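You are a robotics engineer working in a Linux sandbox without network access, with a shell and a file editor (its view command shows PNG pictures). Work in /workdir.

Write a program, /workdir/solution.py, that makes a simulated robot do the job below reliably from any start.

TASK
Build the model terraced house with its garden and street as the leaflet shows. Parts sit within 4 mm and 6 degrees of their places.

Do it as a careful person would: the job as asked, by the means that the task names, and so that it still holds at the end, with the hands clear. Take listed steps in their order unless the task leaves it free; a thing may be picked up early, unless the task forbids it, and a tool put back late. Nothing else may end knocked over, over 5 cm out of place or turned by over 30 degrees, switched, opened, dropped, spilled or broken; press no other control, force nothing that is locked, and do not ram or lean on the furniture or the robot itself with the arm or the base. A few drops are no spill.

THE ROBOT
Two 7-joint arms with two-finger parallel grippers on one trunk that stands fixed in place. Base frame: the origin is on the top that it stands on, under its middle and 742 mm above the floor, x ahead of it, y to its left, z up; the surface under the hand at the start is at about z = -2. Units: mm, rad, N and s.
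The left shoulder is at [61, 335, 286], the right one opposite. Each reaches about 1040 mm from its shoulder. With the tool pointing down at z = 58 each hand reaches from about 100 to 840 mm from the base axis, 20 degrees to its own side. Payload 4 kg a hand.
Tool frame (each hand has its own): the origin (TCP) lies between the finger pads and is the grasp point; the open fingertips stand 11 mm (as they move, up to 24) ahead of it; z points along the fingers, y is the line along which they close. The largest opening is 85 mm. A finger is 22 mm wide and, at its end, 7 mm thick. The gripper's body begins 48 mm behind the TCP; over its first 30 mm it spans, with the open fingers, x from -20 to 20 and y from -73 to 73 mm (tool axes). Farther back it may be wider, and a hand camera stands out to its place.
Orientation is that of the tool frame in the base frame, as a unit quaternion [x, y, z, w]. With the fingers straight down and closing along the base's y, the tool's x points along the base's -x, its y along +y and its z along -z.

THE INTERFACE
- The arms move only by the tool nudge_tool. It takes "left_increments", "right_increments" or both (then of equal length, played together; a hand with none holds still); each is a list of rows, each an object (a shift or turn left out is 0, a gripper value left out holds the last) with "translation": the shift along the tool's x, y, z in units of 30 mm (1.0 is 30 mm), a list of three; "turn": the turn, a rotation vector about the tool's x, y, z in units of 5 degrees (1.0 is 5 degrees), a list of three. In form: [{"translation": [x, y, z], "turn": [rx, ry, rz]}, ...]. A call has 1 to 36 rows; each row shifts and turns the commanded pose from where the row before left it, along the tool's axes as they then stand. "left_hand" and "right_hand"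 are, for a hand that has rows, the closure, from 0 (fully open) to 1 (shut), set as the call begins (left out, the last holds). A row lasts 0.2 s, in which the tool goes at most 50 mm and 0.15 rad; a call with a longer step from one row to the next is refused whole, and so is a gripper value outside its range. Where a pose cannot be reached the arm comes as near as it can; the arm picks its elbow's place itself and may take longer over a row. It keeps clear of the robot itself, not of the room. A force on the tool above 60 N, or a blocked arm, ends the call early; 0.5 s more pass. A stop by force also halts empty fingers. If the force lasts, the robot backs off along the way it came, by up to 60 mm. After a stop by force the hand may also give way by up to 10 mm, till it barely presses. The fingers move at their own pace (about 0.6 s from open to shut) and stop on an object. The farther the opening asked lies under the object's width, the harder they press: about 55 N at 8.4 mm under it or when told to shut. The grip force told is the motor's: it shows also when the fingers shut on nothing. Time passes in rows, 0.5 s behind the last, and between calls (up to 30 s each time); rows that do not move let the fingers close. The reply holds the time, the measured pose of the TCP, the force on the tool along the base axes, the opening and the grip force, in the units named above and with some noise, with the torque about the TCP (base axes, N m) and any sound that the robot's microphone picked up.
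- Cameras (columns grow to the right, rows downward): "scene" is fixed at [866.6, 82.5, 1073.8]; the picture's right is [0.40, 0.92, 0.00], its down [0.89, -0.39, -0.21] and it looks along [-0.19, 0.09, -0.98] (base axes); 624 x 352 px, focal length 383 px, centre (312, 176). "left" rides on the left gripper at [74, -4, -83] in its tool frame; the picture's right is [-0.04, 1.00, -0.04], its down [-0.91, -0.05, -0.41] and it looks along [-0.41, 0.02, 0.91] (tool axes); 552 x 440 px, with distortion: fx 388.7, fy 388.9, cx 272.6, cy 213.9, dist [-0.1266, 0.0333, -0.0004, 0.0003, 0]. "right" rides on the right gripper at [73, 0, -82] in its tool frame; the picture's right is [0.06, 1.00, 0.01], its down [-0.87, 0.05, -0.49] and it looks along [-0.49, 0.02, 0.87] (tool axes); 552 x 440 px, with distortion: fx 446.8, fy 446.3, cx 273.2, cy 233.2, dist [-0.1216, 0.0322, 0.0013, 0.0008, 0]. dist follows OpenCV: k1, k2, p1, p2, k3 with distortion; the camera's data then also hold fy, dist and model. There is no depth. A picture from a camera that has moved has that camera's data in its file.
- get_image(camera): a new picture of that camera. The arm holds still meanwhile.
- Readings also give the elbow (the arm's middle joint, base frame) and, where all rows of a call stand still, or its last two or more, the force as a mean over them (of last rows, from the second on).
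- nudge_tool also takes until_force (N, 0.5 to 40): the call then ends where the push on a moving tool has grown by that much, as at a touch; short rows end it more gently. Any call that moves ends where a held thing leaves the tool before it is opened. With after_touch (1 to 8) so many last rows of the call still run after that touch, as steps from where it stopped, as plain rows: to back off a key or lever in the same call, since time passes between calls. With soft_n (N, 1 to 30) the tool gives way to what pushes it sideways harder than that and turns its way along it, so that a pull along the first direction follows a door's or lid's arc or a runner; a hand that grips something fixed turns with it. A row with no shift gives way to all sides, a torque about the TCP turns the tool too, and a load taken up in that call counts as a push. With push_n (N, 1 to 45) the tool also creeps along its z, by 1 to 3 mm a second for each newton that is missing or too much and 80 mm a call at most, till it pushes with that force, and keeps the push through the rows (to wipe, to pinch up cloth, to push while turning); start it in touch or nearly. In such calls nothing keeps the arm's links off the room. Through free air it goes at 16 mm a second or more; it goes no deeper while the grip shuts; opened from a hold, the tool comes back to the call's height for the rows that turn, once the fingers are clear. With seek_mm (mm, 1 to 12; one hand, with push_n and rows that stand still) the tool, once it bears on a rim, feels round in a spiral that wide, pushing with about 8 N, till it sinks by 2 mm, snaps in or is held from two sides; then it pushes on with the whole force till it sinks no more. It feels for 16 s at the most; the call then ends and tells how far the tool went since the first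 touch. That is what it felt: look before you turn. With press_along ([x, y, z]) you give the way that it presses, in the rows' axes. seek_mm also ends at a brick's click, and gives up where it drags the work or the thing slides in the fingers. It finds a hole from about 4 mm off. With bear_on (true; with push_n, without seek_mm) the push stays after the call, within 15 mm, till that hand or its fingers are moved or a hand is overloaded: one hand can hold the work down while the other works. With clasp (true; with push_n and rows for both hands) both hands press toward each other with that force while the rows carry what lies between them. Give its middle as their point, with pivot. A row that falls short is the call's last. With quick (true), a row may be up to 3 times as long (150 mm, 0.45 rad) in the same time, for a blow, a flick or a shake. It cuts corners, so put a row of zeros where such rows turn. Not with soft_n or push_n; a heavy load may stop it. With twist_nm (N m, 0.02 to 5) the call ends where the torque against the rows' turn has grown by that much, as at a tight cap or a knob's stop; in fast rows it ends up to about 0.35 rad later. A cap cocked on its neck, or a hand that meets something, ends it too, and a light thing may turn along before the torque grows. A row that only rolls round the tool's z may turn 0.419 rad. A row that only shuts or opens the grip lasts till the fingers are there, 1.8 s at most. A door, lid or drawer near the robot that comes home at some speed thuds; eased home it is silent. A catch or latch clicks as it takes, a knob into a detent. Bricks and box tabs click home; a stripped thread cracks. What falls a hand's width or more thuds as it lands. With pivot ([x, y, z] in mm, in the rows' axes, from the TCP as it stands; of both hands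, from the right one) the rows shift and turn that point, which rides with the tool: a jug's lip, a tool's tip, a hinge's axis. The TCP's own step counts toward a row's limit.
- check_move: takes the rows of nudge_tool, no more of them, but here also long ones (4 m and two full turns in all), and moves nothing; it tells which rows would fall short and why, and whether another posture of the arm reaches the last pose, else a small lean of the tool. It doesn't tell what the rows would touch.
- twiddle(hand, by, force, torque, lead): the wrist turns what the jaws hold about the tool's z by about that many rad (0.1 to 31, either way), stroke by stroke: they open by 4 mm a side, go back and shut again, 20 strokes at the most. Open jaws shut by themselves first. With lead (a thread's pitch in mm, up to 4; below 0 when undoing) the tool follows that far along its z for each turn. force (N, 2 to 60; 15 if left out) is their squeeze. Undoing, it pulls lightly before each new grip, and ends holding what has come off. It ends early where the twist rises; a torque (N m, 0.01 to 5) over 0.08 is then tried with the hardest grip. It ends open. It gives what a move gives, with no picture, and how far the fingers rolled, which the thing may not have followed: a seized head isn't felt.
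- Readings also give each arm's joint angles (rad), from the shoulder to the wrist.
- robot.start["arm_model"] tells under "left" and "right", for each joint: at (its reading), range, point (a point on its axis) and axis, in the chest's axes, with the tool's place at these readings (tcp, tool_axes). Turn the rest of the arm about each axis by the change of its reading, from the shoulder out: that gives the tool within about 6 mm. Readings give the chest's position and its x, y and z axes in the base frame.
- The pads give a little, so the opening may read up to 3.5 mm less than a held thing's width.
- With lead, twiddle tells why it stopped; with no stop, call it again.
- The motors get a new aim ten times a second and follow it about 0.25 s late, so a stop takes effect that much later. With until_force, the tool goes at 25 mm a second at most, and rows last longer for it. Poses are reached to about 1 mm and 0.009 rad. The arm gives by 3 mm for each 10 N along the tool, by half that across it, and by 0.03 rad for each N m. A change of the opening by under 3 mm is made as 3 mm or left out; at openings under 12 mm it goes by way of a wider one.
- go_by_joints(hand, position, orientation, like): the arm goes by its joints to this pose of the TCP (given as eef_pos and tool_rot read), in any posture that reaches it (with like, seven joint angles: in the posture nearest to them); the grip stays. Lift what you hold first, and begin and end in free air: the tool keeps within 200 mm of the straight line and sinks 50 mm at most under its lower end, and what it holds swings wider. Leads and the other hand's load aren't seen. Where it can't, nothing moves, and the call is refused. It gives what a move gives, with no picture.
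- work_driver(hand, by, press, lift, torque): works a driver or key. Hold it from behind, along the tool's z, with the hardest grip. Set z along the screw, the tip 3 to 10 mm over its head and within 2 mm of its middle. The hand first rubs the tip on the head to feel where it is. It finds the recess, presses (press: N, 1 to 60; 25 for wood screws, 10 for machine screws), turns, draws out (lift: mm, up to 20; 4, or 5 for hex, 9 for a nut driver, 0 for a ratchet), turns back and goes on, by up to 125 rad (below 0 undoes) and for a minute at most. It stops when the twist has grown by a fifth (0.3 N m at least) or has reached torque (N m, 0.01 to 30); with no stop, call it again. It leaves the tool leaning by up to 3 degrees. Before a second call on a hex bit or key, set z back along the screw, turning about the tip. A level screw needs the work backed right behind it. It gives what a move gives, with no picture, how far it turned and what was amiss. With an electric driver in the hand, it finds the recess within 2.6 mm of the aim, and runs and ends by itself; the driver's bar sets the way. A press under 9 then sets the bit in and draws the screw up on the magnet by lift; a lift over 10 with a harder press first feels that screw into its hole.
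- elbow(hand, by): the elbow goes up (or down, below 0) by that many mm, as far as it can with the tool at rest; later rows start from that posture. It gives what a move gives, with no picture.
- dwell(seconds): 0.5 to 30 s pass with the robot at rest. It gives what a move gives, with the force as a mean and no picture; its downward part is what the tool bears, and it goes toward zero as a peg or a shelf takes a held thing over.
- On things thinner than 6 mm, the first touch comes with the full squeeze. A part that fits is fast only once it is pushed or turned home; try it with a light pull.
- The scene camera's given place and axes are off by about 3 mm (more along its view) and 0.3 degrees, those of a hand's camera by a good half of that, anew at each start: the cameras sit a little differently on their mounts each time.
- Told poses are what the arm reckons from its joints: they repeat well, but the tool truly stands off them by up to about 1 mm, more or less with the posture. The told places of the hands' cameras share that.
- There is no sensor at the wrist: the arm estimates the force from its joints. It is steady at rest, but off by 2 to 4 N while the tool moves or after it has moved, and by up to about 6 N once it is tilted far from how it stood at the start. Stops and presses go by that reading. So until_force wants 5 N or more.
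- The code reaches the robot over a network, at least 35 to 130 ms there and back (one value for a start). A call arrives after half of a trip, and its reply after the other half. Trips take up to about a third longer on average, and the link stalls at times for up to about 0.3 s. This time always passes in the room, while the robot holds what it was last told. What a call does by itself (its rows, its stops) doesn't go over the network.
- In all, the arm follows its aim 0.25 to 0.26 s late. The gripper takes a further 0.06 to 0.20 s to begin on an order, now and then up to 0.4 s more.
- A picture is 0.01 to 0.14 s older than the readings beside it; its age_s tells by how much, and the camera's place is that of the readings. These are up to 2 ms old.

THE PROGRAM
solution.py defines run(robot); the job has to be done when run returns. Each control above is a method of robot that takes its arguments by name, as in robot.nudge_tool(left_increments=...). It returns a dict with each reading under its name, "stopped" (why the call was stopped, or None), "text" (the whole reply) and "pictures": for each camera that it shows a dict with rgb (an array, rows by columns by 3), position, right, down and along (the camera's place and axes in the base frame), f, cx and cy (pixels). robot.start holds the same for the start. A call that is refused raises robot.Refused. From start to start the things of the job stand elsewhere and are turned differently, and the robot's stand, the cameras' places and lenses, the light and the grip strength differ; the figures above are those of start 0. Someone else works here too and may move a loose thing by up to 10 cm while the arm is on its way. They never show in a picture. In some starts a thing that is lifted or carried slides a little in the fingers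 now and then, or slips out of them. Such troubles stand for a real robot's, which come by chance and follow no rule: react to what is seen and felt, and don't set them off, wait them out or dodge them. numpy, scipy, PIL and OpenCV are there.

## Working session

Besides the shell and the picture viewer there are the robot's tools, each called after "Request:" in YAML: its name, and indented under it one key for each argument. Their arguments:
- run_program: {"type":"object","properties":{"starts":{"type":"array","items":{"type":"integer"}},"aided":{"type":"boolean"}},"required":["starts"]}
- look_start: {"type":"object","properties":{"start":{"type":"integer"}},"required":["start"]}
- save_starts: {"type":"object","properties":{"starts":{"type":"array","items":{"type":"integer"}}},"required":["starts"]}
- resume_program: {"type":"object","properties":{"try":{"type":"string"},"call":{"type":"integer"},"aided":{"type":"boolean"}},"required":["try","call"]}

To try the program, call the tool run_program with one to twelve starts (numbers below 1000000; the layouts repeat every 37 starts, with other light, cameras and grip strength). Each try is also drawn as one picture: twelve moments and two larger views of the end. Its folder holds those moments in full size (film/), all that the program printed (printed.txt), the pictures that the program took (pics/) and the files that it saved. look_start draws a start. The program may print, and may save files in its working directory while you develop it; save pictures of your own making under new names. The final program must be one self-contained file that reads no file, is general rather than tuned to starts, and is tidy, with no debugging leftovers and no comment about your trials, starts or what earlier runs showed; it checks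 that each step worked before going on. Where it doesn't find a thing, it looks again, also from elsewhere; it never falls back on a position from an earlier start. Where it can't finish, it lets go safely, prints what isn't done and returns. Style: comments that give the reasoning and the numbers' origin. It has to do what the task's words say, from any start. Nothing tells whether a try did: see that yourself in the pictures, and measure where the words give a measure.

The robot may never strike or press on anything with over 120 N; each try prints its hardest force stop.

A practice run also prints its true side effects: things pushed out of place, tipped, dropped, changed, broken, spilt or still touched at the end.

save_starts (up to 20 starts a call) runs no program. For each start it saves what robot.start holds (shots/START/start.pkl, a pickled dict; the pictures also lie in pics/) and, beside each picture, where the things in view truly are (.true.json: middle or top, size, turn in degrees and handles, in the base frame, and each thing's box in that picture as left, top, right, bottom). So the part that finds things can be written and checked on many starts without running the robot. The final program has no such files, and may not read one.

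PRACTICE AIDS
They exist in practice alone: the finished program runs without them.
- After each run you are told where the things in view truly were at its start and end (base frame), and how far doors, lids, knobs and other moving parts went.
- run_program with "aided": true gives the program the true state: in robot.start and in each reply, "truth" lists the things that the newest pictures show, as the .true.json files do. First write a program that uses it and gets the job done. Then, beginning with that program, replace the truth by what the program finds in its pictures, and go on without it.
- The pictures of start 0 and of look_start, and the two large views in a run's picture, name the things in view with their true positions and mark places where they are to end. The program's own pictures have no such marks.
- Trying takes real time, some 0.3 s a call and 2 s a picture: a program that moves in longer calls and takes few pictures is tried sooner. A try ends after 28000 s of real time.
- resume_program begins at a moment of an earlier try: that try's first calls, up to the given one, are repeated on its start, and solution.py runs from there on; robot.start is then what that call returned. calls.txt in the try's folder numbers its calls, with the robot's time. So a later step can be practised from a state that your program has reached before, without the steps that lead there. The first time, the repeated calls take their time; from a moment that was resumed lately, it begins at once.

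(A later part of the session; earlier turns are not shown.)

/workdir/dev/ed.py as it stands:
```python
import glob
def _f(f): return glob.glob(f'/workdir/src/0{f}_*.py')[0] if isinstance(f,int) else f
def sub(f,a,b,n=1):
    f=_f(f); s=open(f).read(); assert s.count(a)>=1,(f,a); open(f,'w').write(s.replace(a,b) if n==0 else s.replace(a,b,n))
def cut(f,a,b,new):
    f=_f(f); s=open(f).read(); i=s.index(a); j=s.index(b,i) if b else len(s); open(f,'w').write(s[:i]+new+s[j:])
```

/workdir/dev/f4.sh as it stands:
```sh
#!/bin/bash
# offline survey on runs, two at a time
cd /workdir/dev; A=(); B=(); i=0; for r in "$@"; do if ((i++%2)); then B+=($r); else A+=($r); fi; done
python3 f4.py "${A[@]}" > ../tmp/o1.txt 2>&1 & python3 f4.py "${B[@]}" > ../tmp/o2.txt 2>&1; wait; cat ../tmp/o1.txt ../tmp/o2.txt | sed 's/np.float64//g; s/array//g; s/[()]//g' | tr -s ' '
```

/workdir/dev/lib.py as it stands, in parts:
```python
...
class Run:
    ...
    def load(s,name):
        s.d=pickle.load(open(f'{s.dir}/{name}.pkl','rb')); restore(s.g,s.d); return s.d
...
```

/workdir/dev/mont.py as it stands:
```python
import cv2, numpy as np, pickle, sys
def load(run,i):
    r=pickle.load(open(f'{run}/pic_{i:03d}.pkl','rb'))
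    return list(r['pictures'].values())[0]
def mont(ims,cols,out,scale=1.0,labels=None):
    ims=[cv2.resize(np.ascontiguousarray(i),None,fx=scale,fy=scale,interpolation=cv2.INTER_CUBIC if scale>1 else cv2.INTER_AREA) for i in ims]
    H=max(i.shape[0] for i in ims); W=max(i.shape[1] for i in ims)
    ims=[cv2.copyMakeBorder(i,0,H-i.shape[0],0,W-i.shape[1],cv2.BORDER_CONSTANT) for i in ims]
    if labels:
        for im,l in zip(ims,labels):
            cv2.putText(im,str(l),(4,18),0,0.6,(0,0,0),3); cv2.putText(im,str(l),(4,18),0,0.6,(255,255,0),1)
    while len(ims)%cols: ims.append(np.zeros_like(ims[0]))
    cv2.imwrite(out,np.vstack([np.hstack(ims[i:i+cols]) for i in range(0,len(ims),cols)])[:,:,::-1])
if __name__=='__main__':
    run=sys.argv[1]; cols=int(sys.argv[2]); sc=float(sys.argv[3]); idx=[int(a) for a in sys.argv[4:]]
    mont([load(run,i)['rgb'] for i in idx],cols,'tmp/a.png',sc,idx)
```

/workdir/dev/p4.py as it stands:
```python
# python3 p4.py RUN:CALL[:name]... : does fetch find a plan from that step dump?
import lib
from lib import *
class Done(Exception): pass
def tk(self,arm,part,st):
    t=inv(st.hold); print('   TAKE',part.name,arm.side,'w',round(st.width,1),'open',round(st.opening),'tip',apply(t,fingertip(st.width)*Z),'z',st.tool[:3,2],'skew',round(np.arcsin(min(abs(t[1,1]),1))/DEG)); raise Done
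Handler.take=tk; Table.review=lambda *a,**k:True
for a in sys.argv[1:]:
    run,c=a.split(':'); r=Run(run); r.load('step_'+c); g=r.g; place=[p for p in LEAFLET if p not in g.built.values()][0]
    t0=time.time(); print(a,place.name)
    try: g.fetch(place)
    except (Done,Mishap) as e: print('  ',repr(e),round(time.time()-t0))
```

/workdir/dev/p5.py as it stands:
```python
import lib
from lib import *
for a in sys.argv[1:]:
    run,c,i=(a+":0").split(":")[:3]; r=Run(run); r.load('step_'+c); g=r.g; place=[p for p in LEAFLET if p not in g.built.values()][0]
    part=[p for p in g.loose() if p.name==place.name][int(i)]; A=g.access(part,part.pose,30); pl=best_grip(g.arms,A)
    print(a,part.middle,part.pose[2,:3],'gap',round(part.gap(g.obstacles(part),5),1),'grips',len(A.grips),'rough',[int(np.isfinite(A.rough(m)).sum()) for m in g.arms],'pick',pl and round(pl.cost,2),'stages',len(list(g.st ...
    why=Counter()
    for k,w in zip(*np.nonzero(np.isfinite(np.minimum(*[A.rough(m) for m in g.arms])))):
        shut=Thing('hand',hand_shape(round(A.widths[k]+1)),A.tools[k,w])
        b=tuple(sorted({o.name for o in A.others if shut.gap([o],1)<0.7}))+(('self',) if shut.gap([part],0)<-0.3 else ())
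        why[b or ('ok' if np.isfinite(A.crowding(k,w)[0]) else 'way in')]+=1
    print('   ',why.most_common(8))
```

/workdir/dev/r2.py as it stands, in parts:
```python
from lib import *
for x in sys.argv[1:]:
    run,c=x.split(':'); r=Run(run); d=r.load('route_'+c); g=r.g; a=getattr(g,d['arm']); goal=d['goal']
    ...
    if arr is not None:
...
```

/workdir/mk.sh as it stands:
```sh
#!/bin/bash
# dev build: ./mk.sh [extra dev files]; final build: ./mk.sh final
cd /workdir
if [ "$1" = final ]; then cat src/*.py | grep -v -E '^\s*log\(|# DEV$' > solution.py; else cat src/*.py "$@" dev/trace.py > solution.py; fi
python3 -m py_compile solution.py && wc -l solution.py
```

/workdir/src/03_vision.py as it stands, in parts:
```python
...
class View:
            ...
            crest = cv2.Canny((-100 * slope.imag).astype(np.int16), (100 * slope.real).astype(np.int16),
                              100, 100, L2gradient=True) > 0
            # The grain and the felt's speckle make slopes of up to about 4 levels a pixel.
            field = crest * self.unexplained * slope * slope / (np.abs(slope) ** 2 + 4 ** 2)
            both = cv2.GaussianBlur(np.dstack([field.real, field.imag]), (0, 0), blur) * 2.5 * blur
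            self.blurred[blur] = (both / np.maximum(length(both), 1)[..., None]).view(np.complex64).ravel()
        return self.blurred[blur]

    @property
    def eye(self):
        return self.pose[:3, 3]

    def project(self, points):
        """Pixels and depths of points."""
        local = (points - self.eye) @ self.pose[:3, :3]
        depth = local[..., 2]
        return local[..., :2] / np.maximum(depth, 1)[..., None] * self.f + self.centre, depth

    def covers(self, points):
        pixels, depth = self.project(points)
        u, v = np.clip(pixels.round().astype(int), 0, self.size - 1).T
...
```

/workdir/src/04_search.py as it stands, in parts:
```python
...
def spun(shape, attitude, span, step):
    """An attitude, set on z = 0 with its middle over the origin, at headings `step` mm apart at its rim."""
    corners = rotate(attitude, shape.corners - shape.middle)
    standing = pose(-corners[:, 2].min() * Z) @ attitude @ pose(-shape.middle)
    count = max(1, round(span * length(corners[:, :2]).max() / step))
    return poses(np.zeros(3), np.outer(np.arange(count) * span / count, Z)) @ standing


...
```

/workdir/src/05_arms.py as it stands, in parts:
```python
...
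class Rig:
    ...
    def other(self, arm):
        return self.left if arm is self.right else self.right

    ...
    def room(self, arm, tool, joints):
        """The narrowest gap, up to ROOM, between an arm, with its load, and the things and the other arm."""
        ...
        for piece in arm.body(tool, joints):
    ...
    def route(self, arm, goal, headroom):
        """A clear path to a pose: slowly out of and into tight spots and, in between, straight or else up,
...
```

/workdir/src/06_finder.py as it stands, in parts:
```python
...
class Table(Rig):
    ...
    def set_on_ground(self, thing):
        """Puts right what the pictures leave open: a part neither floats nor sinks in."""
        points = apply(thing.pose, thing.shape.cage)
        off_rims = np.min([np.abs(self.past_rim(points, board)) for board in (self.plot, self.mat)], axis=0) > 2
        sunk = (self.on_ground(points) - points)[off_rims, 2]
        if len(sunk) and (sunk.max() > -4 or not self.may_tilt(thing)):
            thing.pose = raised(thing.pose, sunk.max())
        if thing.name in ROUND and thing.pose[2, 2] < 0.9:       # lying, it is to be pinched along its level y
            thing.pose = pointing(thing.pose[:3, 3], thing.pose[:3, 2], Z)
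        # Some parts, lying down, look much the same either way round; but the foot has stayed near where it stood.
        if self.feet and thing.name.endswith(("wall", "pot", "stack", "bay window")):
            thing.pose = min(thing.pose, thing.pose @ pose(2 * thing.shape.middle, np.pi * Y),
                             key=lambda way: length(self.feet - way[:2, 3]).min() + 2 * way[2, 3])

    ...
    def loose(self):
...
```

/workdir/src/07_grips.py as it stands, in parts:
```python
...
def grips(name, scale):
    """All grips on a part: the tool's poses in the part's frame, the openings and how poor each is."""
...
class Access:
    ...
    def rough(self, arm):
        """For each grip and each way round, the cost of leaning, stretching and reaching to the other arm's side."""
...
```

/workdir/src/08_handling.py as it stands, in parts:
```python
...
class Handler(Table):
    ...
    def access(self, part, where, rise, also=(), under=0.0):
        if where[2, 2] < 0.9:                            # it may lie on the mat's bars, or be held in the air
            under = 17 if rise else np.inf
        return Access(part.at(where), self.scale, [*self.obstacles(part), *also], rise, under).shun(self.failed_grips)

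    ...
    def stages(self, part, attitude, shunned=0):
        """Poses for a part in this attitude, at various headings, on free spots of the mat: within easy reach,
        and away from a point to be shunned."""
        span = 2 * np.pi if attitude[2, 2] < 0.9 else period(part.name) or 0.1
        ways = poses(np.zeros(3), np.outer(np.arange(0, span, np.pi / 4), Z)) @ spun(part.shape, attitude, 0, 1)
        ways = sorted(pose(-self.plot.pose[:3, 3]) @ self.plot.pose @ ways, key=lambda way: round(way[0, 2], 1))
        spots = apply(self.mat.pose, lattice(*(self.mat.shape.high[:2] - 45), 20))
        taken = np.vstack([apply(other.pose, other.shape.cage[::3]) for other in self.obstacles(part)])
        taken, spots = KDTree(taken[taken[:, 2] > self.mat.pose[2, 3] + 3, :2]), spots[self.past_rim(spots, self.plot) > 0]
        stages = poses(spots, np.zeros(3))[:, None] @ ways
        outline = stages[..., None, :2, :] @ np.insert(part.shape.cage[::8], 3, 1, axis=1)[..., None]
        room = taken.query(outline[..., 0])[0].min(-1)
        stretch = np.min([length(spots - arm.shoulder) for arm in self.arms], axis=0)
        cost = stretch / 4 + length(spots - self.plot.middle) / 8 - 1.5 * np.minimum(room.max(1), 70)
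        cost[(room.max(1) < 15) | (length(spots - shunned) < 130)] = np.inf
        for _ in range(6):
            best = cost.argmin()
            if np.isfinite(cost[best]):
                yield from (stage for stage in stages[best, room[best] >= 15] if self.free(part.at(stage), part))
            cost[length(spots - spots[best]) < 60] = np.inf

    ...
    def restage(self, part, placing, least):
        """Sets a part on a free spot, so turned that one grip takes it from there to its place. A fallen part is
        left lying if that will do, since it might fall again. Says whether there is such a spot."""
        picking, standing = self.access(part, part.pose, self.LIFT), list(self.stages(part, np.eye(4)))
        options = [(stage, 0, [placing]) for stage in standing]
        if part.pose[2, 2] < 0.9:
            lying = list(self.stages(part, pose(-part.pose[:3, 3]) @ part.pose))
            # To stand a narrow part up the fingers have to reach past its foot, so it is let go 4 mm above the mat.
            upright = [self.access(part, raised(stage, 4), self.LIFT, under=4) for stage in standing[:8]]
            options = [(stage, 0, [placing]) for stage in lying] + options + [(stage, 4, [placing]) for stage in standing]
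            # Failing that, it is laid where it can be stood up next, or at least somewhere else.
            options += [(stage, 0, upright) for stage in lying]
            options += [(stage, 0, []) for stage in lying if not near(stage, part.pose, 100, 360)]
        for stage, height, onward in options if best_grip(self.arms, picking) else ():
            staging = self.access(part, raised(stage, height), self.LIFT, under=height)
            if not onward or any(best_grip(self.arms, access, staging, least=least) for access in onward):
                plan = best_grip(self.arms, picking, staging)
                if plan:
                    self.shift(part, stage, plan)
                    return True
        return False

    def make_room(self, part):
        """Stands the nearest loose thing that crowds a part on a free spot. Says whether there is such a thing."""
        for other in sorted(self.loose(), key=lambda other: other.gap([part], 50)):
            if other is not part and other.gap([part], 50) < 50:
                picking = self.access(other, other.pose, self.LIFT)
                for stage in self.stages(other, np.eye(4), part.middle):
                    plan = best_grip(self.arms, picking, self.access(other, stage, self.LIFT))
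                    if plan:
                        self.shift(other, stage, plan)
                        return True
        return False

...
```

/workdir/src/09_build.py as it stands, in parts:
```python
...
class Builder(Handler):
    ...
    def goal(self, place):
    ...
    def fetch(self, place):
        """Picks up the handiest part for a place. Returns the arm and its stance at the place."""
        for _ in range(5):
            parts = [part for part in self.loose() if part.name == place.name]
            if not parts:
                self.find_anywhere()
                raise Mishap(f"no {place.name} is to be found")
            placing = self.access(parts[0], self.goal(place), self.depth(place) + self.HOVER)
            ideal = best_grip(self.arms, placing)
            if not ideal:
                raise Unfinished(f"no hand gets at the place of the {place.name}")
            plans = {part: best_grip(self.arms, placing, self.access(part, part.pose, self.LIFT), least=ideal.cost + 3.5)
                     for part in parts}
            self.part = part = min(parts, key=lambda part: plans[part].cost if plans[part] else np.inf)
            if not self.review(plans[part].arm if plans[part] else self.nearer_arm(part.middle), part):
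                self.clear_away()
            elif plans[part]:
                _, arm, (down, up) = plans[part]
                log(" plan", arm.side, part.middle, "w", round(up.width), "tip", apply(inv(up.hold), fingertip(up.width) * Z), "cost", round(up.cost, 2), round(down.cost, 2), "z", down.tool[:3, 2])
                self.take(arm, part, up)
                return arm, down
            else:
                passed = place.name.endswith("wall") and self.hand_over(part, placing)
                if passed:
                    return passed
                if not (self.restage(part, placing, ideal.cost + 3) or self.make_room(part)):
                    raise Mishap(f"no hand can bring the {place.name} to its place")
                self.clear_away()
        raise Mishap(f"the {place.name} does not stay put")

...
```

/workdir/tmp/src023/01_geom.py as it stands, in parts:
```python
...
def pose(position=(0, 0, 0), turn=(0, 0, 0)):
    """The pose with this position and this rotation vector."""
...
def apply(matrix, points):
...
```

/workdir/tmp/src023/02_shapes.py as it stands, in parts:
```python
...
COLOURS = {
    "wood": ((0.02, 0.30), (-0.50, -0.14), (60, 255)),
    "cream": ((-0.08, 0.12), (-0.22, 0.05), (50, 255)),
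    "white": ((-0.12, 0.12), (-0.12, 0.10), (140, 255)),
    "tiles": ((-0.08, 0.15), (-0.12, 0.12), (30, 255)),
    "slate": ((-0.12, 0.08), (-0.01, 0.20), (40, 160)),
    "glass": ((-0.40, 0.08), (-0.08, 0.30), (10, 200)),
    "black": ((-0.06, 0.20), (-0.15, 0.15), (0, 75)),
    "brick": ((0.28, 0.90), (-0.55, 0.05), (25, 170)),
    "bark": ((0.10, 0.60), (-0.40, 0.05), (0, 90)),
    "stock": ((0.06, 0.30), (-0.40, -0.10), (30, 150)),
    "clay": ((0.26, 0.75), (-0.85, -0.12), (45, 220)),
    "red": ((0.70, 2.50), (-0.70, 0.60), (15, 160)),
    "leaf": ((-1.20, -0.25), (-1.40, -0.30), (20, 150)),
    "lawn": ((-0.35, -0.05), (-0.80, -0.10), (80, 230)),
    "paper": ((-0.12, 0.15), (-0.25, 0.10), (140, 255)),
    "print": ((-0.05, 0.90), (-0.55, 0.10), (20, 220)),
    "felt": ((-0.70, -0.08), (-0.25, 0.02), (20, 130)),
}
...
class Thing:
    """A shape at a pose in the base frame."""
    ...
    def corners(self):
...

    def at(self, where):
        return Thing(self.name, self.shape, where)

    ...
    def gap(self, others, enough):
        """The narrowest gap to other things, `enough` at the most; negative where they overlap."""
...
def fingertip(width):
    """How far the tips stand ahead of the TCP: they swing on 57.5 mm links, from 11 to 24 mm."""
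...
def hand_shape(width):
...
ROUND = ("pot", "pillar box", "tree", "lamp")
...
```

```bash
cd /workdir/dev; python3 - <<'EOF'
from ed import *
sub(2,'"wood": ((0.02, 0.30), (-0.50, -0.14)','"wood": ((0.00, 0.32), (-0.55, -0.12)')
sub(2,'"cream": ((-0.08, 0.12), (-0.22, 0.05)','"cream": ((-0.10, 0.14), (-0.28, 0.05)')
sub(2,'"slate": ((-0.12, 0.08), (-0.01, 0.20), (40, 160))','"slate": ((-0.16, 0.08), (-0.01, 0.22), (40, 175))')
sub(2,'"black": ((-0.06, 0.20), (-0.15, 0.15)','"black": ((-0.10, 0.20), (-0.18, 0.15)')
sub(2,'"bark": ((0.10, 0.60), (-0.40, 0.05)','"bark": ((0.00, 0.60), (-0.55, 0.05)')
sub(2,'"clay": ((0.26, 0.75)','"clay": ((0.22, 0.75)')
sub(2,'"red": ((0.70, 2.50), (-0.70, 0.60), (15, 160))','"red": ((0.55, 2.50), (-1.60, 0.70), (15, 190))')
sub(2,'"lawn": ((-0.35, -0.05), (-0.80, -0.10), (80, 230))','"lawn": ((-0.38, -0.02), (-0.90, -0.10), (80, 240))')
sub(2,'(-0.25, 0.02), (20, 130)','(-0.30, 0.02), (20, 130)')
EOF
cd ..; ./mk.sh; cd dev; python3 - <<'EOF' | tr -s ' '
from lib import *
r=Run('024_start122'); r.load('step_806'); g=r.g
part=[p for p in g.loose() if p.name=='plain wall'][1]; A=g.access(part,part.pose,30)
print(part.pose, g.mat.pose[2,3])
R=[]
for k,w in zip(*np.nonzero(np.isfinite(A.rough(g.right)))):
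    if A.widths[k]<20: continue
    shut=Thing('hand',hand_shape(round(A.widths[k]+1)),A.tools[k,w])
    R.append((round(shut.gap(A.others,3),2),round(shut.gap([part],1),1),[(o.name,round(shut.gap([o],3),1)) for o in A.others if shut.gap([o],3)<3],apply(A.grips[k],fingertip(A.widths[k])*Z),A.grips[k][:3,2]))
for x in sorted(R,key=lambda x:-x[0])[:5]: print(x)
EOF
```

```text
2237 solution.py
[[ -0.04 0.38 -0.92 527.07]
 [ -1. -0.01 0.04 -266.84]
 [ 0. 0.92 0.38 1.35]
 [ 0. 0. 0. 1. ]] -0.5588934089914162
(np.float64(1.52), np.float64(0.3), [('mat', np.float64(1.6)), ('plain wall', np.float64(1.5))], array([44.98, 4.19, 31.07]), array([ 0. , 0.98, -0.17]))
(np.float64(1.52), np.float64(0.3), [('mat', np.float64(1.6)), ('plain wall', np.float64(1.5))], array([-44.98, -4.19, 31.07]), array([-0. , -0.98, -0.17]))
(np.float64(1.51), np.float64(0.3), [('mat', np.float64(1.6)), ('plain wall', np.float64(1.5))], array([37.04, 4.19, 31.07]), array([ 0. , 0.98, -0.17]))
(np.float64(1.51), np.float64(0.3), [('mat', np.float64(1.6)), ('plain wall', np.float64(1.5))], array([-37.04, -4.19, 31.07]), array([-0. , -0.98, -0.17]))
(np.float64(1.49), np.float64(0.3), [('mat', np.float64(1.6)), ('plain wall', np.float64(1.5))], array([26.46, 4.19, 31.07]), array([ 0. , 0.98, -0.17]))
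```

```bash
cd /workdir/dev; python3 p5.py 024_start122:806:1 | cut -c1-200; python3 - <<'EOF' | tr -s ' '
from lib import *
r=Run('024_start122'); r.load('step_806'); g=r.g
print([ (p.middle, p.pose[2,2]) for p in g.loose() if p.name=='plain wall'])
EOF
```

```text
024_start122:806:1 [ 497.67 -265.66   13.44] [0.   0.92 0.38] gap -1.6 grips 10046 rough [1106, 4874] pick 5.17 stages 15 35
    [(('mat', 'table'), 1172), (('mat',), 912), (('mat', 'plain wall', 'table'), 846), (('mat', 'plain wall'), 756), (('mat', 'plain wall', 'table', 'window wall'), 476), (('mat', 'table', 'window wal
[(array([ 456.23, -263.03, 12.87]), np.float64(0.00010772109603595528)), (array([ 497.67, -265.66, 13.44]), np.float64(0.3801674091856803))]
```

```bash
cd /workdir/dev; python3 - <<'EOF'
from ed import *
sub(9,'''            self.part = part = min(parts, key=lambda part: plans[part].cost if plans[part] else np.inf)
''','''            self.part = part = min(parts, key=lambda part: plans[part].cost if plans[part] else np.inf)
''')
sub(9,'''            parts = [part for part in self.loose() if part.name == place.name]
''','''            parts = sorted((part for part in self.loose() if part.name == place.name),
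                           key=lambda part: -part.corners[:, 2].max())    # of a heap, the top one first
''')
sub(8,'''                for stage in self.stages(other, np.eye(4), part.middle):''','''                for stage in self.stages(other, other.pose if other.fallen else np.eye(4), part.middle):''')
sub(8,'''        if part.pose[2, 2] < 0.9:
            lying = list(self.stages(part, pose(-part.pose[:3, 3]) @ part.pose))''','''        if part.fallen:
            lying = list(self.stages(part, part.pose))''')
sub(4,'''    standing = pose(-corners[:, 2].min() * Z) @ attitude @ pose(-shape.middle)''','''    standing = pose(-corners[:, 2].min() * Z - attitude[:3, 3]) @ attitude @ pose(-shape.middle)''')
sub(2,'''    def at(self, where):''','''    @property
    def fallen(self):
        return self.pose[2, 2] < 0.9

    def at(self, where):''')
sub(6,"thing.name in ROUND and thing.pose[2, 2] < 0.9:       #","thing.name in ROUND and thing.fallen:         #")
sub(8,"if where[2, 2] < 0.9:                            #","if part.at(where).fallen:                        #")
sub(8,"if attitude[2, 2] < 0.9 else","if part.at(attitude).fallen else")
EOF
cd ..; ./mk.sh; cd dev; (python3 p4.py 024_start122:806 | tr -s ' '; python3 r2.py 024_start121:{838,916} | grep -o "route.*") & ./f4.sh 024_start118 | tail -5 | cut -c1-600; wait
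```

```text
2242 solution.py
024_start122:806 plain wall
 handover right 7.15 1.3 [-26.46 -13.84 34.25] [-10.36 0. 70.47] [-0.26 -0.68 -0.68]
 TAKE plain wall right w 63.3 open 79 tip [-26.46 4.19 31.07] z [-0.21 0.01 -0.98] skew 10
 Done() 8
route [False, False]
route [True, True]
024_start118 67s [] [] false: {'long wall': 0.48}
{'roof': 1.13, 1.13, 'long wall': 0.96, 1.1, 'plain wall': 1.06, 1.12, 'bay window': 1.04, 1.04, 'bay roof': 1.16, 1.16, 'railing': 0.9, 0.98, 'pillar box': 1.16, 1.16, 'stack': 1.04, 1.04, 'path': 0.97, 0.97, 'tree': 1.06, 1.06, 'lamp': 1.15, 1.15, 'pot': 1.09, 1.2}
{}
```

```bash
cd /workdir/dev; python3 - <<'EOF' | tr -s ' ' | awk '!s[$0]++' | head -24
from lib import *
r=Run('024_start121'); d=r.load('route_838'); g=r.g; arm=g.left; goal=d['goal']
print(arm.joints, goal[:3,0])
f=arm.follow
def fol(j,path):
    p=f(j,path)
    if j is arm.joints:
      if p is None:
        k=next(k for k in range(1,len(path)+1) if f(j,path[:k]) is None)
        if len(path)<45: print('fail',k,len(path),f(j,path[:k-1])[-1].round(1) if k>1 else j)
      else: print('ok',len(path),p[-1].round(1), round(min(g.room(arm,t,q) for t,q in zip(path,p))))
    return p
arm.follow=fol; g.route(arm,goal,0)
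EOF
```

```text
[-0.22 0.29 0.11 1.43 -0.03 1.41 0.03] [ 0.29 -0.38 0.88]
fail 12 14 [-1. 0.8 -0.5 2.3 -1.4 0.5 2.7]
ok 39 [-0.5 1.1 0.3 2.3 -1.6 1.3 -2.9] 14
fail 20 25 [-0.7 0.6 -0. 2.4 -1.4 1.1 2.9]
fail 22 24 [-0.9 0.7 -0.4 2.4 -1.5 0.6 3. ]
fail 25 30 [-0.7 0.6 0.1 2.4 -1.4 1.1 2.9]
fail 24 27 [-0.7 0.5 -0.2 2.4 -1.4 0.7 2.8]
fail 18 23 [-0.8 0.6 -0.1 2.4 -1.4 1. 2.9]
fail 20 22 [-1.1 0.8 -0.7 2.4 -1.5 0.3 2.9]
fail 16 21 [-0.9 0.6 -0.2 2.4 -1.4 1. 2.9]
fail 19 22 [-1. 0.7 -0.8 2.3 -0.9 0.2 2.2]
fail 13 19 [-0.9 0.6 -0.3 2.3 -1.3 0.9 2.7]
fail 36 44 [-0.3 0.6 0.5 2.4 -1.4 1.3 -3. ]
fail 19 22 [-1.1 0.8 -0.9 2.3 -0.4 0. 1.7]
```

```bash
cd /workdir; ./mk.sh; ls runs/024_start80 | grep -v -E "^(pic|snap|step)_"; rm -rf runs/0{01,02,03,04,05,06,09,10,11,12,13,15,16,17}_* ; free -m | head -2
```

```text
2242 solution.py
calls.txt
film
film.png
log.txt
moves.txt
pics
printed.txt
route_524.pkl
solution.py
start.pkl
               total        used        free      shared  buff/cache   available
Mem:            3984         385        3353          13         498        3599
```

Request:
run_program:
  starts: [12,13,14,15,16,17,18,19,20,21]

```text
start 12: the program ran to its end; ended at 1384 s after 853 calls; force stops 0; side effects: none; picture: runs/025_start12/film.png
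truly, at the start (base frame, mm): model house plot middle [517.0, 88.0, 70.0], turned 169.0 degrees; yard wall middle [567.0, -136.0, 32.0], turned -96.0 degrees; front door wall middle [391.0, -130.0, 32.0], turned 91.0 degrees; two window wall middle [634.0, -150.0, 32.0], turned 86.0 degrees; two window wall middle [463.0, -127.0, 32.0], turned -96.0 degrees; plain brick wall middle [550.0, -292.0, 32.0], turned -87.0 degrees; plain brick wall middle [582.0, -310.0, 32.0], turned -90.0 degrees; plain brick wall middle [372.0, -284.0, 32.0], turned -85.0 degrees; plain brick wall middle [436.0, -294.0, 32.0], turned -98.0 degrees; bay window middle [683.0, 64.0, 22.0], turned -105.0 degrees; bay roof middle [625.0, 329.0, 5.0], turned -12.0 degrees; slate roof middle [436.0, 305.0, 42.0], turned -15.0 degrees; chimney stack middle [615.0, 379.0, 11.0], turned -129.0 degrees; chimney pot middle [652.0, -263.0, 9.0], turned -64.0 degrees; chimney pot middle [658.0, 271.0, 9.0], turned 71.0 degrees; tiled path middle [690.0, 543.0, -3.0], turned -74.0 degrees
truly, at the end (base frame, mm): model house plot middle [517.0, 88.0, 70.0], turned 169.0 degrees; front door wall middle [518.0, 97.0, 43.0], turned 169.0 degrees; plain brick wall middle [577.0, 35.0, 43.0], turned -101.0 degrees; bay window middle [495.0, 117.0, 34.0], turned 168.0 degrees; bay roof middle [496.0, 119.0, 62.0], turned 169.0 degrees; slate roof middle [510.0, 49.0, 176.0], turned 169.0 degrees; chimney stack middle [575.0, 36.0, 197.0], turned -11.0 degrees; chimney pot middle [573.0, 25.0, 218.0], turned -173.0 degrees; chimney pot middle [577.0, 46.0, 218.0], turned -159.0 degrees; tiled path middle [556.0, 116.0, 16.0], turned 169.0 degrees; garden railing middle [510.0, 153.0, 27.0], turned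 -12.0 degrees; garden railing middle [610.0, 133.0, 27.0], turned 169.0 degrees; street lamp middle [475.0, 190.0, 51.0], turned -72.0 degrees; pillar box middle [616.0, 163.0, 30.0], turned 33.0 degrees; garden tree middle [428.0, 151.0, 46.0], turned 11.0 degrees; small blue t-shirt middle [204.0, 556.0, 24.0], its own corners (two of the hem, then the upper outer ends) [[207.0, 635.0, -7.0], [209.0, 562.0, -7.0], [101.0, 516.0, -7.0], [286.0, 603.0, -7.0]], the middle of its top edge [174.0, 475.0, -3.0], 21% lying open
The house is built.
real 2163 cpu 194 sim 1384 pics 186

start 13: the program ran to its end; ended at 1956 s after 1273 calls; force stops 0; side effects: none; picture: runs/025_start13/film.png
truly, at the start (base frame, mm): model house plot middle [468.0, 62.0, 69.0], turned 96.0 degrees; yard wall middle [546.0, -162.0, 31.0], turned -93.0 degrees; front door wall middle [464.0, -159.0, 31.0], turned 89.0 degrees; two window wall middle [394.0, -159.0, 31.0], turned -90.0 degrees; two window wall middle [589.0, -166.0, 31.0], turned 98.0 degrees; plain brick wall middle [553.0, -292.0, 31.0], turned -91.0 degrees; plain brick wall middle [604.0, -301.0, 31.0], turned -90.0 degrees; plain brick wall middle [381.0, -286.0, 31.0], turned -91.0 degrees; plain brick wall middle [478.0, -286.0, 31.0], turned -90.0 degrees; bay window middle [666.0, 369.0, 22.0], turned 104.0 degrees; bay roof middle [545.0, 290.0, 5.0], turned -164.0 degrees; slate roof middle [349.0, 315.0, 41.0], turned -60.0 degrees; chimney stack middle [531.0, 395.0, 11.0], turned -154.0 degrees; chimney pot middle [527.0, 219.0, 9.0], turned 154.0 degrees; chimney pot middle [485.0, 317.0, 9.0], turned -39.0 degrees; tiled path middle [473.0, 553.0, -4.0], turned -4.0 degrees
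truly, at the end (base frame, mm): model house plot middle [468.0, 63.0, 69.0], turned 96.0 degrees; front door wall middle [478.0, 64.0, 42.0], turned 96.0 degrees; two window wall middle [478.0, 64.0, 105.0], turned -84.0 degrees; plain brick wall middle [437.0, -9.0, 42.0], turned -174.0 degrees; bay window middle [491.0, 91.0, 33.0], turned 96.0 degrees; bay roof middle [491.0, 91.0, 61.0], turned 96.0 degrees; slate roof middle [429.0, 59.0, 173.0], turned 96.0 degrees; chimney stack middle [436.0, -5.0, 194.0], turned -84.0 degrees; chimney pot middle [426.0, -7.0, 215.0], turned 22.0 degrees; chimney pot middle [447.0, -5.0, 215.0], turned -43.0 degrees; tiled path middle [507.0, 33.0, 16.0], turned 96.0 degrees; garden railing middle [527.0, 89.0, 26.0], turned -84.0 degrees; garden railing middle [539.0, -12.0, 26.0], turned 96.0 degrees; street lamp middle [553.0, 131.0, 50.0], turned -168.0 degrees; pillar box middle [568.0, -9.0, 29.0], turned -110.0 degrees; garden tree middle [502.0, 165.0, 45.0], turned 28.0 degrees
The house is built.
real 2841 cpu 350 sim 1956 pics 269

start 14: the program ran to its end; ended at 1876 s after 1267 calls; force stops 0; side effects: none; picture: runs/025_start14/film.png
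truly, at the start (base frame, mm): model house plot middle [560.0, 70.0, 75.0], turned 91.0 degrees; yard wall middle [452.0, -149.0, 37.0], turned -78.0 degrees; front door wall middle [613.0, -142.0, 37.0], turned 91.0 degrees; two window wall middle [526.0, -155.0, 37.0], turned -80.0 degrees; two window wall middle [671.0, -117.0, 37.0], turned -99.0 degrees; plain brick wall middle [615.0, -286.0, 37.0], turned -89.0 degrees; plain brick wall middle [666.0, -282.0, 37.0], turned -80.0 degrees; plain brick wall middle [474.0, -288.0, 37.0], turned -89.0 degrees; plain brick wall middle [545.0, -287.0, 37.0], turned -89.0 degrees; bay window middle [608.0, 231.0, 27.0], turned 57.0 degrees; bay roof middle [717.0, 134.0, 10.0], turned -87.0 degrees; slate roof middle [405.0, 355.0, 45.0], turned -176.0 degrees; chimney stack middle [554.0, 408.0, 17.0], turned -174.0 degrees; chimney pot middle [747.0, -203.0, 14.0], turned -13.0 degrees; chimney pot middle [641.0, 262.0, 14.0], turned 136.0 degrees; tiled path middle [573.0, 528.0, 2.0], turned -157.0 degrees
truly, at the end (base frame, mm): model house plot middle [560.0, 70.0, 75.0], turned 91.0 degrees; front door wall middle [569.0, 71.0, 48.0], turned 91.0 degrees; two window wall middle [570.0, 71.0, 112.0], turned 91.0 degrees; plain brick wall middle [522.0, 2.0, 48.0], turned -179.0 degrees; bay window middle [584.0, 98.0, 39.0], turned 91.0 degrees; bay roof middle [586.0, 97.0, 67.0], turned 91.0 degrees; slate roof middle [522.0, 72.0, 180.0], turned 91.0 degrees; chimney stack middle [524.0, 6.0, 201.0], turned 91.0 degrees; chimney pot middle [513.0, 6.0, 222.0], turned -5.0 degrees; chimney pot middle [534.0, 6.0, 222.0], turned 63.0 degrees; tiled path middle [595.0, 38.0, 21.0], turned 91.0 degrees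; garden railing middle [621.0, 91.0, 32.0], turned -89.0 degrees; garden railing middle [624.0, -10.0, 32.0], turned 91.0 degrees; street lamp middle [651.0, 133.0, 56.0], turned 19.0 degrees; pillar box middle [654.0, -10.0, 35.0], turned 64.0 degrees; garden tree middle [602.0, 171.0, 51.0], turned 67.0 degrees
The house is built.
real 2690 cpu 252 sim 1876 pics 274

start 15: the program ran to its end; ended at 1463 s after 857 calls; force stops 0; side effects: none; picture: runs/025_start15/film.png
truly, at the start (base frame, mm): model house plot middle [489.0, 118.0, 67.0], turned 87.0 degrees; yard wall middle [588.0, -104.0, 29.0], turned -93.0 degrees; front door wall middle [391.0, -80.0, 29.0], turned 85.0 degrees; two window wall middle [504.0, -99.0, 29.0], turned 80.0 degrees; two window wall middle [425.0, -86.0, 29.0], turned -89.0 degrees; plain brick wall middle [498.0, -217.0, 29.0], turned -110.0 degrees; plain brick wall middle [563.0, -261.0, 29.0], turned -86.0 degrees; plain brick wall middle [352.0, -227.0, 29.0], turned -90.0 degrees; plain brick wall middle [415.0, -233.0, 29.0], turned -86.0 degrees; bay window middle [392.0, 502.0, 20.0], turned -79.0 degrees; bay roof middle [642.0, 297.0, 3.0], turned 21.0 degrees; slate roof middle [427.0, 337.0, 40.0], turned -8.0 degrees; chimney stack middle [549.0, 507.0, 9.0], turned 172.0 degrees; chimney pot middle [624.0, 241.0, 7.0], turned 10.0 degrees; chimney pot middle [617.0, 76.0, 7.0], turned -78.0 degrees; tiled path middle [685.0, 547.0, 0.0], turned -49.0 degrees
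truly, at the end (base frame, mm): model house plot middle [489.0, 118.0, 67.0], turned 87.0 degrees; front door wall middle [499.0, 117.0, 41.0], turned 87.0 degrees; two window wall middle [499.0, 117.0, 104.0], turned 87.0 degrees; plain brick wall middle [446.0, 52.0, 41.0], turned 177.0 degrees; bay window middle [515.0, 142.0, 32.0], turned 87.0 degrees; bay roof middle [517.0, 143.0, 60.0], turned 86.0 degrees; slate roof middle [450.0, 122.0, 173.0], turned 87.0 degrees; chimney stack middle [446.0, 57.0, 193.0], turned 87.0 degrees; chimney pot middle [437.0, 57.0, 214.0], turned -43.0 degrees; chimney pot middle [457.0, 56.0, 214.0], turned -65.0 degrees; tiled path middle [522.0, 82.0, 14.0], turned 86.0 degrees; garden railing middle [552.0, 134.0, 25.0], turned -93.0 degrees; garden railing middle [546.0, 32.0, 25.0], turned 87.0 degrees; street lamp middle [584.0, 173.0, 49.0], turned -61.0 degrees; pillar box middle [576.0, 30.0, 28.0], turned 129.0 degrees; garden tree middle [538.0, 214.0, 44.0], turned -154.0 degrees
The house is built.
real 2302 cpu 208 sim 1463 pics 190

start 16: the program ran to its end; ended at 1625 s after 959 calls; force stops 0; side effects: none; picture: runs/025_start16/film.png
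truly, at the start (base frame, mm): model house plot middle [518.0, 49.0, 71.0], turned 74.0 degrees; yard wall middle [429.0, -130.0, 34.0], turned -97.0 degrees; front door wall middle [527.0, -152.0, 34.0], turned -110.0 degrees; two window wall middle [601.0, -147.0, 34.0], turned -106.0 degrees; two window wall middle [482.0, -155.0, 34.0], turned -96.0 degrees; plain brick wall middle [513.0, -291.0, 34.0], turned -83.0 degrees; plain brick wall middle [582.0, -302.0, 34.0], turned -86.0 degrees; plain brick wall middle [423.0, -262.0, 34.0], turned -95.0 degrees; plain brick wall middle [467.0, -297.0, 34.0], turned -96.0 degrees; bay window middle [692.0, 28.0, 25.0], turned 70.0 degrees; bay roof middle [612.0, 328.0, 8.0], turned -136.0 degrees; slate roof middle [484.0, 290.0, 44.0], turned -84.0 degrees; chimney stack middle [619.0, 386.0, 14.0], turned -22.0 degrees; chimney pot middle [688.0, 138.0, 12.0], turned -18.0 degrees; chimney pot middle [701.0, 243.0, 12.0], turned -48.0 degrees; tiled path middle [661.0, 515.0, 0.0], turned 57.0 degrees
truly, at the end (base frame, mm): model house plot middle [515.0, 50.0, 71.0], turned 74.0 degrees; front door wall middle [524.0, 48.0, 45.0], turned 74.0 degrees; two window wall middle [524.0, 47.0, 107.0], turned 74.0 degrees; bay window middle [545.0, 67.0, 36.0], turned 74.0 degrees; bay roof middle [547.0, 67.0, 63.0], turned 74.0 degrees; slate roof middle [478.0, 59.0, 174.0], turned 74.0 degrees; chimney stack middle [460.0, -2.0, 194.0], turned -106.0 degrees; chimney pot middle [470.0, -5.0, 215.0], turned 97.0 degrees; chimney pot middle [450.0, 1.0, 215.0], turned -55.0 degrees; tiled path middle [538.0, 10.0, 19.0], turned -106.0 degrees; garden railing middle [579.0, 51.0, 29.0], turned 74.0 degrees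; garden railing middle [551.0, -44.0, 29.0], turned -107.0 degrees; street lamp middle [617.0, 82.0, 53.0], turned 165.0 degrees; pillar box middle [579.0, -53.0, 32.0], turned 65.0 degrees; garden tree middle [583.0, 131.0, 47.0], turned 54.0 degrees; small blue t-shirt middle [219.0, 548.0, 27.0], its own corners (two of the hem, then the upper outer ends) [[222.0, 627.0, -3.0], [223.0, 555.0, -3.0], [116.0, 509.0, -4.0], [301.0, 595.0, -4.0]], the middle of its top edge [188.0, 467.0, 0.0], 21% lying open
The house is built.
real 2556 cpu 202 sim 1625 pics 208

start 17: the program ran to its end; ended at 1468 s after 901 calls; force stops 0; side effects: none; picture: runs/025_start17/film.png
truly, at the start (base frame, mm): model house plot middle [474.0, 54.0, 73.0], turned 75.0 degrees; yard wall middle [415.0, -165.0, 37.0], turned -92.0 degrees; front door wall middle [359.0, -148.0, 37.0], turned 82.0 degrees; two window wall middle [574.0, -174.0, 37.0], turned 84.0 degrees; two window wall middle [489.0, -163.0, 37.0], turned -105.0 degrees; plain brick wall middle [513.0, -302.0, 37.0], turned -97.0 degrees; plain brick wall middle [572.0, -304.0, 37.0], turned -94.0 degrees; plain brick wall middle [380.0, -284.0, 37.0], turned -94.0 degrees; plain brick wall middle [428.0, -297.0, 37.0], turned 83.0 degrees; bay window middle [621.0, -33.0, 28.0], turned 132.0 degrees; bay roof middle [487.0, 209.0, 12.0], turned 39.0 degrees; slate roof middle [377.0, 309.0, 46.0], turned 168.0 degrees; chimney stack middle [591.0, 404.0, 18.0], turned 61.0 degrees; chimney pot middle [471.0, -108.0, 16.0], turned 90.0 degrees; chimney pot middle [666.0, 62.0, 16.0], turned -45.0 degrees; tiled path middle [607.0, 483.0, 4.0], turned -102.0 degrees
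truly, at the end (base frame, mm): model house plot middle [473.0, 54.0, 73.0], turned 75.0 degrees; front door wall middle [482.0, 52.0, 48.0], turned 75.0 degrees; two window wall middle [482.0, 52.0, 108.0], turned -105.0 degrees; bay window middle [502.0, 72.0, 39.0], turned 75.0 degrees; bay roof middle [503.0, 72.0, 66.0], turned 75.0 degrees; slate roof middle [438.0, 65.0, 173.0], turned 75.0 degrees; chimney stack middle [422.0, 5.0, 193.0], turned 75.0 degrees; chimney pot middle [413.0, 8.0, 213.0], turned 25.0 degrees; chimney pot middle [432.0, 3.0, 213.0], turned -80.0 degrees; tiled path middle [497.0, 15.0, 23.0], turned 75.0 degrees; garden railing middle [510.0, -36.0, 32.0], turned -105.0 degrees; garden railing middle [535.0, 57.0, 32.0], turned -105.0 degrees; street lamp middle [572.0, 87.0, 55.0], turned 63.0 degrees; pillar box middle [538.0, -44.0, 36.0], turned 49.0 degrees; garden tree middle [538.0, 135.0, 50.0], turned -80.0 degrees; small blue t-shirt middle [174.0, 522.0, 31.0], its own corners (two of the hem, then the upper outer ends) [[178.0, 601.0, 1.0], [179.0, 529.0, 1.0], [71.0, 483.0, 1.0], [256.0, 569.0, 1.0]], the middle of its top edge [143.0, 441.0, 5.0], 21% lying open
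The house is built.
real 2231 cpu 204 sim 1468 pics 199

start 18: the program ran to its end; ended at 1482 s after 864 calls; force stops 0; side effects: none; picture: runs/025_start18/film.png
truly, at the start (base frame, mm): model house plot middle [552.0, 78.0, 69.0], turned 90.0 degrees; yard wall middle [518.0, -121.0, 31.0], turned -100.0 degrees; front door wall middle [603.0, -137.0, 31.0], turned 91.0 degrees; two window wall middle [442.0, -123.0, 31.0], turned -99.0 degrees; two window wall middle [686.0, -121.0, 31.0], turned 104.0 degrees; plain brick wall middle [606.0, -278.0, 31.0], turned -89.0 degrees; plain brick wall middle [654.0, -276.0, 31.0], turned -92.0 degrees; plain brick wall middle [468.0, -281.0, 31.0], turned -89.0 degrees; plain brick wall middle [517.0, -280.0, 31.0], turned -88.0 degrees; bay window middle [711.0, 205.0, 22.0], turned -97.0 degrees; bay roof middle [614.0, 335.0, 6.0], turned 173.0 degrees; slate roof middle [486.0, 291.0, 42.0], turned -95.0 degrees; chimney stack middle [547.0, 420.0, 12.0], turned 26.0 degrees; chimney pot middle [628.0, -210.0, 9.0], turned -22.0 degrees; chimney pot middle [636.0, -114.0, 9.0], turned 88.0 degrees; tiled path middle [741.0, 514.0, -3.0], turned -119.0 degrees
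truly, at the end (base frame, mm): model house plot middle [552.0, 78.0, 69.0], turned 90.0 degrees; front door wall middle [561.0, 78.0, 43.0], turned 90.0 degrees; two window wall middle [562.0, 77.0, 105.0], turned 90.0 degrees; plain brick wall middle [514.0, 145.0, 43.0], turned 0.0 degrees; bay window middle [577.0, 103.0, 34.0], turned 90.0 degrees; bay roof middle [577.0, 103.0, 61.0], turned 90.0 degrees; slate roof middle [514.0, 78.0, 172.0], turned 90.0 degrees; chimney stack middle [514.0, 15.0, 192.0], turned -91.0 degrees; chimney pot middle [524.0, 15.0, 213.0], turned 175.0 degrees; chimney pot middle [504.0, 14.0, 213.0], turned 105.0 degrees; tiled path middle [586.0, 45.0, 17.0], turned -90.0 degrees; garden railing middle [614.0, 96.0, 27.0], turned -90.0 degrees; garden railing middle [613.0, -2.0, 27.0], turned 89.0 degrees; street lamp middle [642.0, 137.0, 50.0], turned -57.0 degrees; pillar box middle [643.0, -3.0, 30.0], turned 51.0 degrees; garden tree middle [596.0, 176.0, 45.0], turned -108.0 degrees
The house is built.
real 2211 cpu 195 sim 1482 pics 188

start 19: the program ran to its end; ended at 1421 s after 982 calls; force stops 0; side effects: none; picture: runs/025_start19/film.png
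truly, at the start (base frame, mm): model house plot middle [571.0, 50.0, 73.0], turned 80.0 degrees; yard wall middle [441.0, -142.0, 36.0], turned 87.0 degrees; front door wall middle [670.0, -155.0, 36.0], turned -90.0 degrees; two window wall middle [587.0, -151.0, 36.0], turned -99.0 degrees; two window wall middle [517.0, -160.0, 36.0], turned -83.0 degrees; plain brick wall middle [590.0, -269.0, 36.0], turned -102.0 degrees; plain brick wall middle [649.0, -304.0, 36.0], turned -79.0 degrees; plain brick wall middle [449.0, -285.0, 36.0], turned -86.0 degrees; plain brick wall middle [513.0, -302.0, 36.0], turned -97.0 degrees; bay window middle [733.0, 139.0, 27.0], turned -57.0 degrees; bay roof middle [627.0, 300.0, 10.0], turned 27.0 degrees; slate roof middle [411.0, 278.0, 45.0], turned 15.0 degrees; chimney stack middle [630.0, 412.0, 16.0], turned -2.0 degrees; chimney pot middle [623.0, -182.0, 14.0], turned -93.0 degrees; chimney pot middle [711.0, 237.0, 14.0], turned 145.0 degrees; tiled path middle [488.0, 515.0, 2.0], turned -76.0 degrees
truly, at the end (base frame, mm): model house plot middle [571.0, 50.0, 73.0], turned 80.0 degrees; yard wall middle [486.0, 66.0, 47.0], turned -100.0 degrees; front door wall middle [580.0, 48.0, 47.0], turned 80.0 degrees; two window wall middle [587.0, -151.0, 36.0], turned -99.0 degrees; two window wall middle [517.0, -160.0, 36.0], turned -83.0 degrees; plain brick wall middle [560.0, -260.0, 14.0], turned -96.0 degrees; plain brick wall middle [545.0, 123.0, 47.0], turned -10.0 degrees; plain brick wall middle [545.0, 123.0, 110.0], turned 170.0 degrees; plain brick wall middle [521.0, -9.0, 47.0], turned 170.0 degrees; bay window middle [600.0, 71.0, 38.0], turned 79.0 degrees; bay roof middle [601.0, 71.0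, 66.0], turned 80.0 degrees; slate roof middle [411.0, 278.0, 45.0], turned 15.0 degrees; chimney stack middle [630.0, 412.0, 16.0], turned -2.0 degrees; chimney pot middle [623.0, -182.0, 14.0], turned -93.0 degrees; chimney pot middle [711.0, 237.0, 14.0], turned 145.0 degrees; tiled path middle [600.0, 12.0, 21.0], turned 80.0 degrees
Not finished: the fingers did not get a proper hold of the plain wall. Not in place: plain wall, window wall, window wall, roof, stack, pot, pot, railing, railing, tree, pillar box, lamp.
real 2148 cpu 460 sim 1421 pics 216

start 20: the program ran to its end; ended at 1435 s after 858 calls; force stops 0; side effects: none; picture: runs/025_start20/film.png
truly, at the start (base frame, mm): model house plot middle [565.0, 52.0, 69.0], turned 89.0 degrees; yard wall middle [445.0, -148.0, 30.0], turned 72.0 degrees; front door wall middle [593.0, -146.0, 30.0], turned 86.0 degrees; two window wall middle [675.0, -169.0, 30.0], turned -91.0 degrees; two window wall middle [515.0, -162.0, 30.0], turned -85.0 degrees; plain brick wall middle [602.0, -314.0, 30.0], turned 89.0 degrees; plain brick wall middle [673.0, -315.0, 30.0], turned -91.0 degrees; plain brick wall middle [437.0, -318.0, 30.0], turned -83.0 degrees; plain brick wall middle [512.0, -312.0, 30.0], turned -87.0 degrees; bay window middle [665.0, 232.0, 21.0], turned -91.0 degrees; bay roof middle [750.0, 132.0, 3.0], turned -28.0 degrees; slate roof middle [468.0, 293.0, 41.0], turned -16.0 degrees; chimney stack middle [654.0, 404.0, 10.0], turned -144.0 degrees; chimney pot middle [641.0, -277.0, 7.0], turned -66.0 degrees; chimney pot middle [626.0, -166.0, 7.0], turned 103.0 degrees; tiled path middle [681.0, 552.0, -5.0], turned 119.0 degrees
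truly, at the end (base frame, mm): model house plot middle [566.0, 52.0, 69.0], turned 89.0 degrees; front door wall middle [576.0, 52.0, 42.0], turned 89.0 degrees; two window wall middle [577.0, 52.0, 106.0], turned 89.0 degrees; bay window middle [592.0, 78.0, 33.0], turned 90.0 degrees; bay roof middle [592.0, 78.0, 61.0], turned 90.0 degrees; slate roof middle [526.0, 52.0, 175.0], turned 89.0 degrees; chimney stack middle [525.0, -14.0, 196.0], turned -91.0 degrees; chimney pot middle [536.0, -14.0, 218.0], turned 100.0 degrees; chimney pot middle [514.0, -14.0, 218.0], turned -79.0 degrees; tiled path middle [601.0, 17.0, 15.0], turned -91.0 degrees; garden railing middle [628.0, -33.0, 25.0], turned 89.0 degrees; garden railing middle [629.0, 70.0, 25.0], turned -90.0 degrees; street lamp middle [660.0, 112.0, 50.0], turned -39.0 degrees; pillar box middle [659.0, -33.0, 29.0], turned -163.0 degrees; garden tree middle [612.0, 152.0, 44.0], turned 140.0 degrees; small blue t-shirt middle [212.0, 504.0, 22.0], its own corners (two of the hem, then the upper outer ends) [[208.0, 584.0, -8.0], [216.0, 511.0, -8.0], [112.0, 457.0, -9.0], [289.0, 558.0, -9.0]], the middle of its top edge [188.0, 421.0, -5.0], 21% lying open
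The house is built.
real 2287 cpu 246 sim 1434 pics 192

start 21: the program ran to its end; ended at 2173 s after 1332 calls; force stops 0; side effects: none; picture: runs/025_start21/film.png
truly, at the start (base frame, mm): model house plot middle [518.0, 46.0, 72.0], turned 88.0 degrees; yard wall middle [376.0, -146.0, 35.0], turned -94.0 degrees; front door wall middle [599.0, -175.0, 35.0], turned 85.0 degrees; two window wall middle [541.0, -171.0, 35.0], turned -96.0 degrees; two window wall middle [441.0, -181.0, 35.0], turned -78.0 degrees; plain brick wall middle [518.0, -311.0, 35.0], turned -95.0 degrees; plain brick wall middle [598.0, -326.0, 35.0], turned -95.0 degrees; plain brick wall middle [363.0, -296.0, 35.0], turned -92.0 degrees; plain brick wall middle [434.0, -325.0, 35.0], turned -82.0 degrees; bay window middle [583.0, 197.0, 25.0], turned -55.0 degrees; bay roof middle [623.0, 312.0, 9.0], turned -23.0 degrees; slate roof middle [462.0, 270.0, 45.0], turned -16.0 degrees; chimney stack middle [600.0, 380.0, 15.0], turned 86.0 degrees; chimney pot middle [624.0, -235.0, 12.0], turned 124.0 degrees; chimney pot middle [565.0, -178.0, 12.0], turned 30.0 degrees; tiled path middle [543.0, 465.0, 8.0], turned 159.0 degrees
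truly, at the end (base frame, mm): model house plot middle [519.0, 47.0, 72.0], turned 88.0 degrees; front door wall middle [529.0, 46.0, 46.0], turned 88.0 degrees; two window wall middle [528.0, 47.0, 109.0], turned 88.0 degrees; plain brick wall middle [478.0, -19.0, 46.0], turned 178.0 degrees; bay window middle [545.0, 73.0, 37.0], turned 88.0 degrees; bay roof middle [546.0, 72.0, 64.0], turned 88.0 degrees; slate roof middle [481.0, 49.0, 176.0], turned 89.0 degrees; chimney stack middle [480.0, -15.0, 197.0], turned 89.0 degrees; chimney pot middle [470.0, -15.0, 218.0], turned -59.0 degrees; chimney pot middle [491.0, -15.0, 218.0], turned 48.0 degrees; tiled path middle [553.0, 13.0, 20.0], turned 88.0 degrees; garden railing middle [581.0, 64.0, 30.0], turned 88.0 degrees; garden railing middle [578.0, -35.0, 30.0], turned 88.0 degrees; street lamp middle [611.0, 104.0, 54.0], turned -45.0 degrees; pillar box middle [608.0, -37.0, 33.0], turned 72.0 degrees; garden tree middle [566.0, 144.0, 49.0], turned -81.0 degrees
The house is built.
real 3233 cpu 358 sim 2173 pics 289
```

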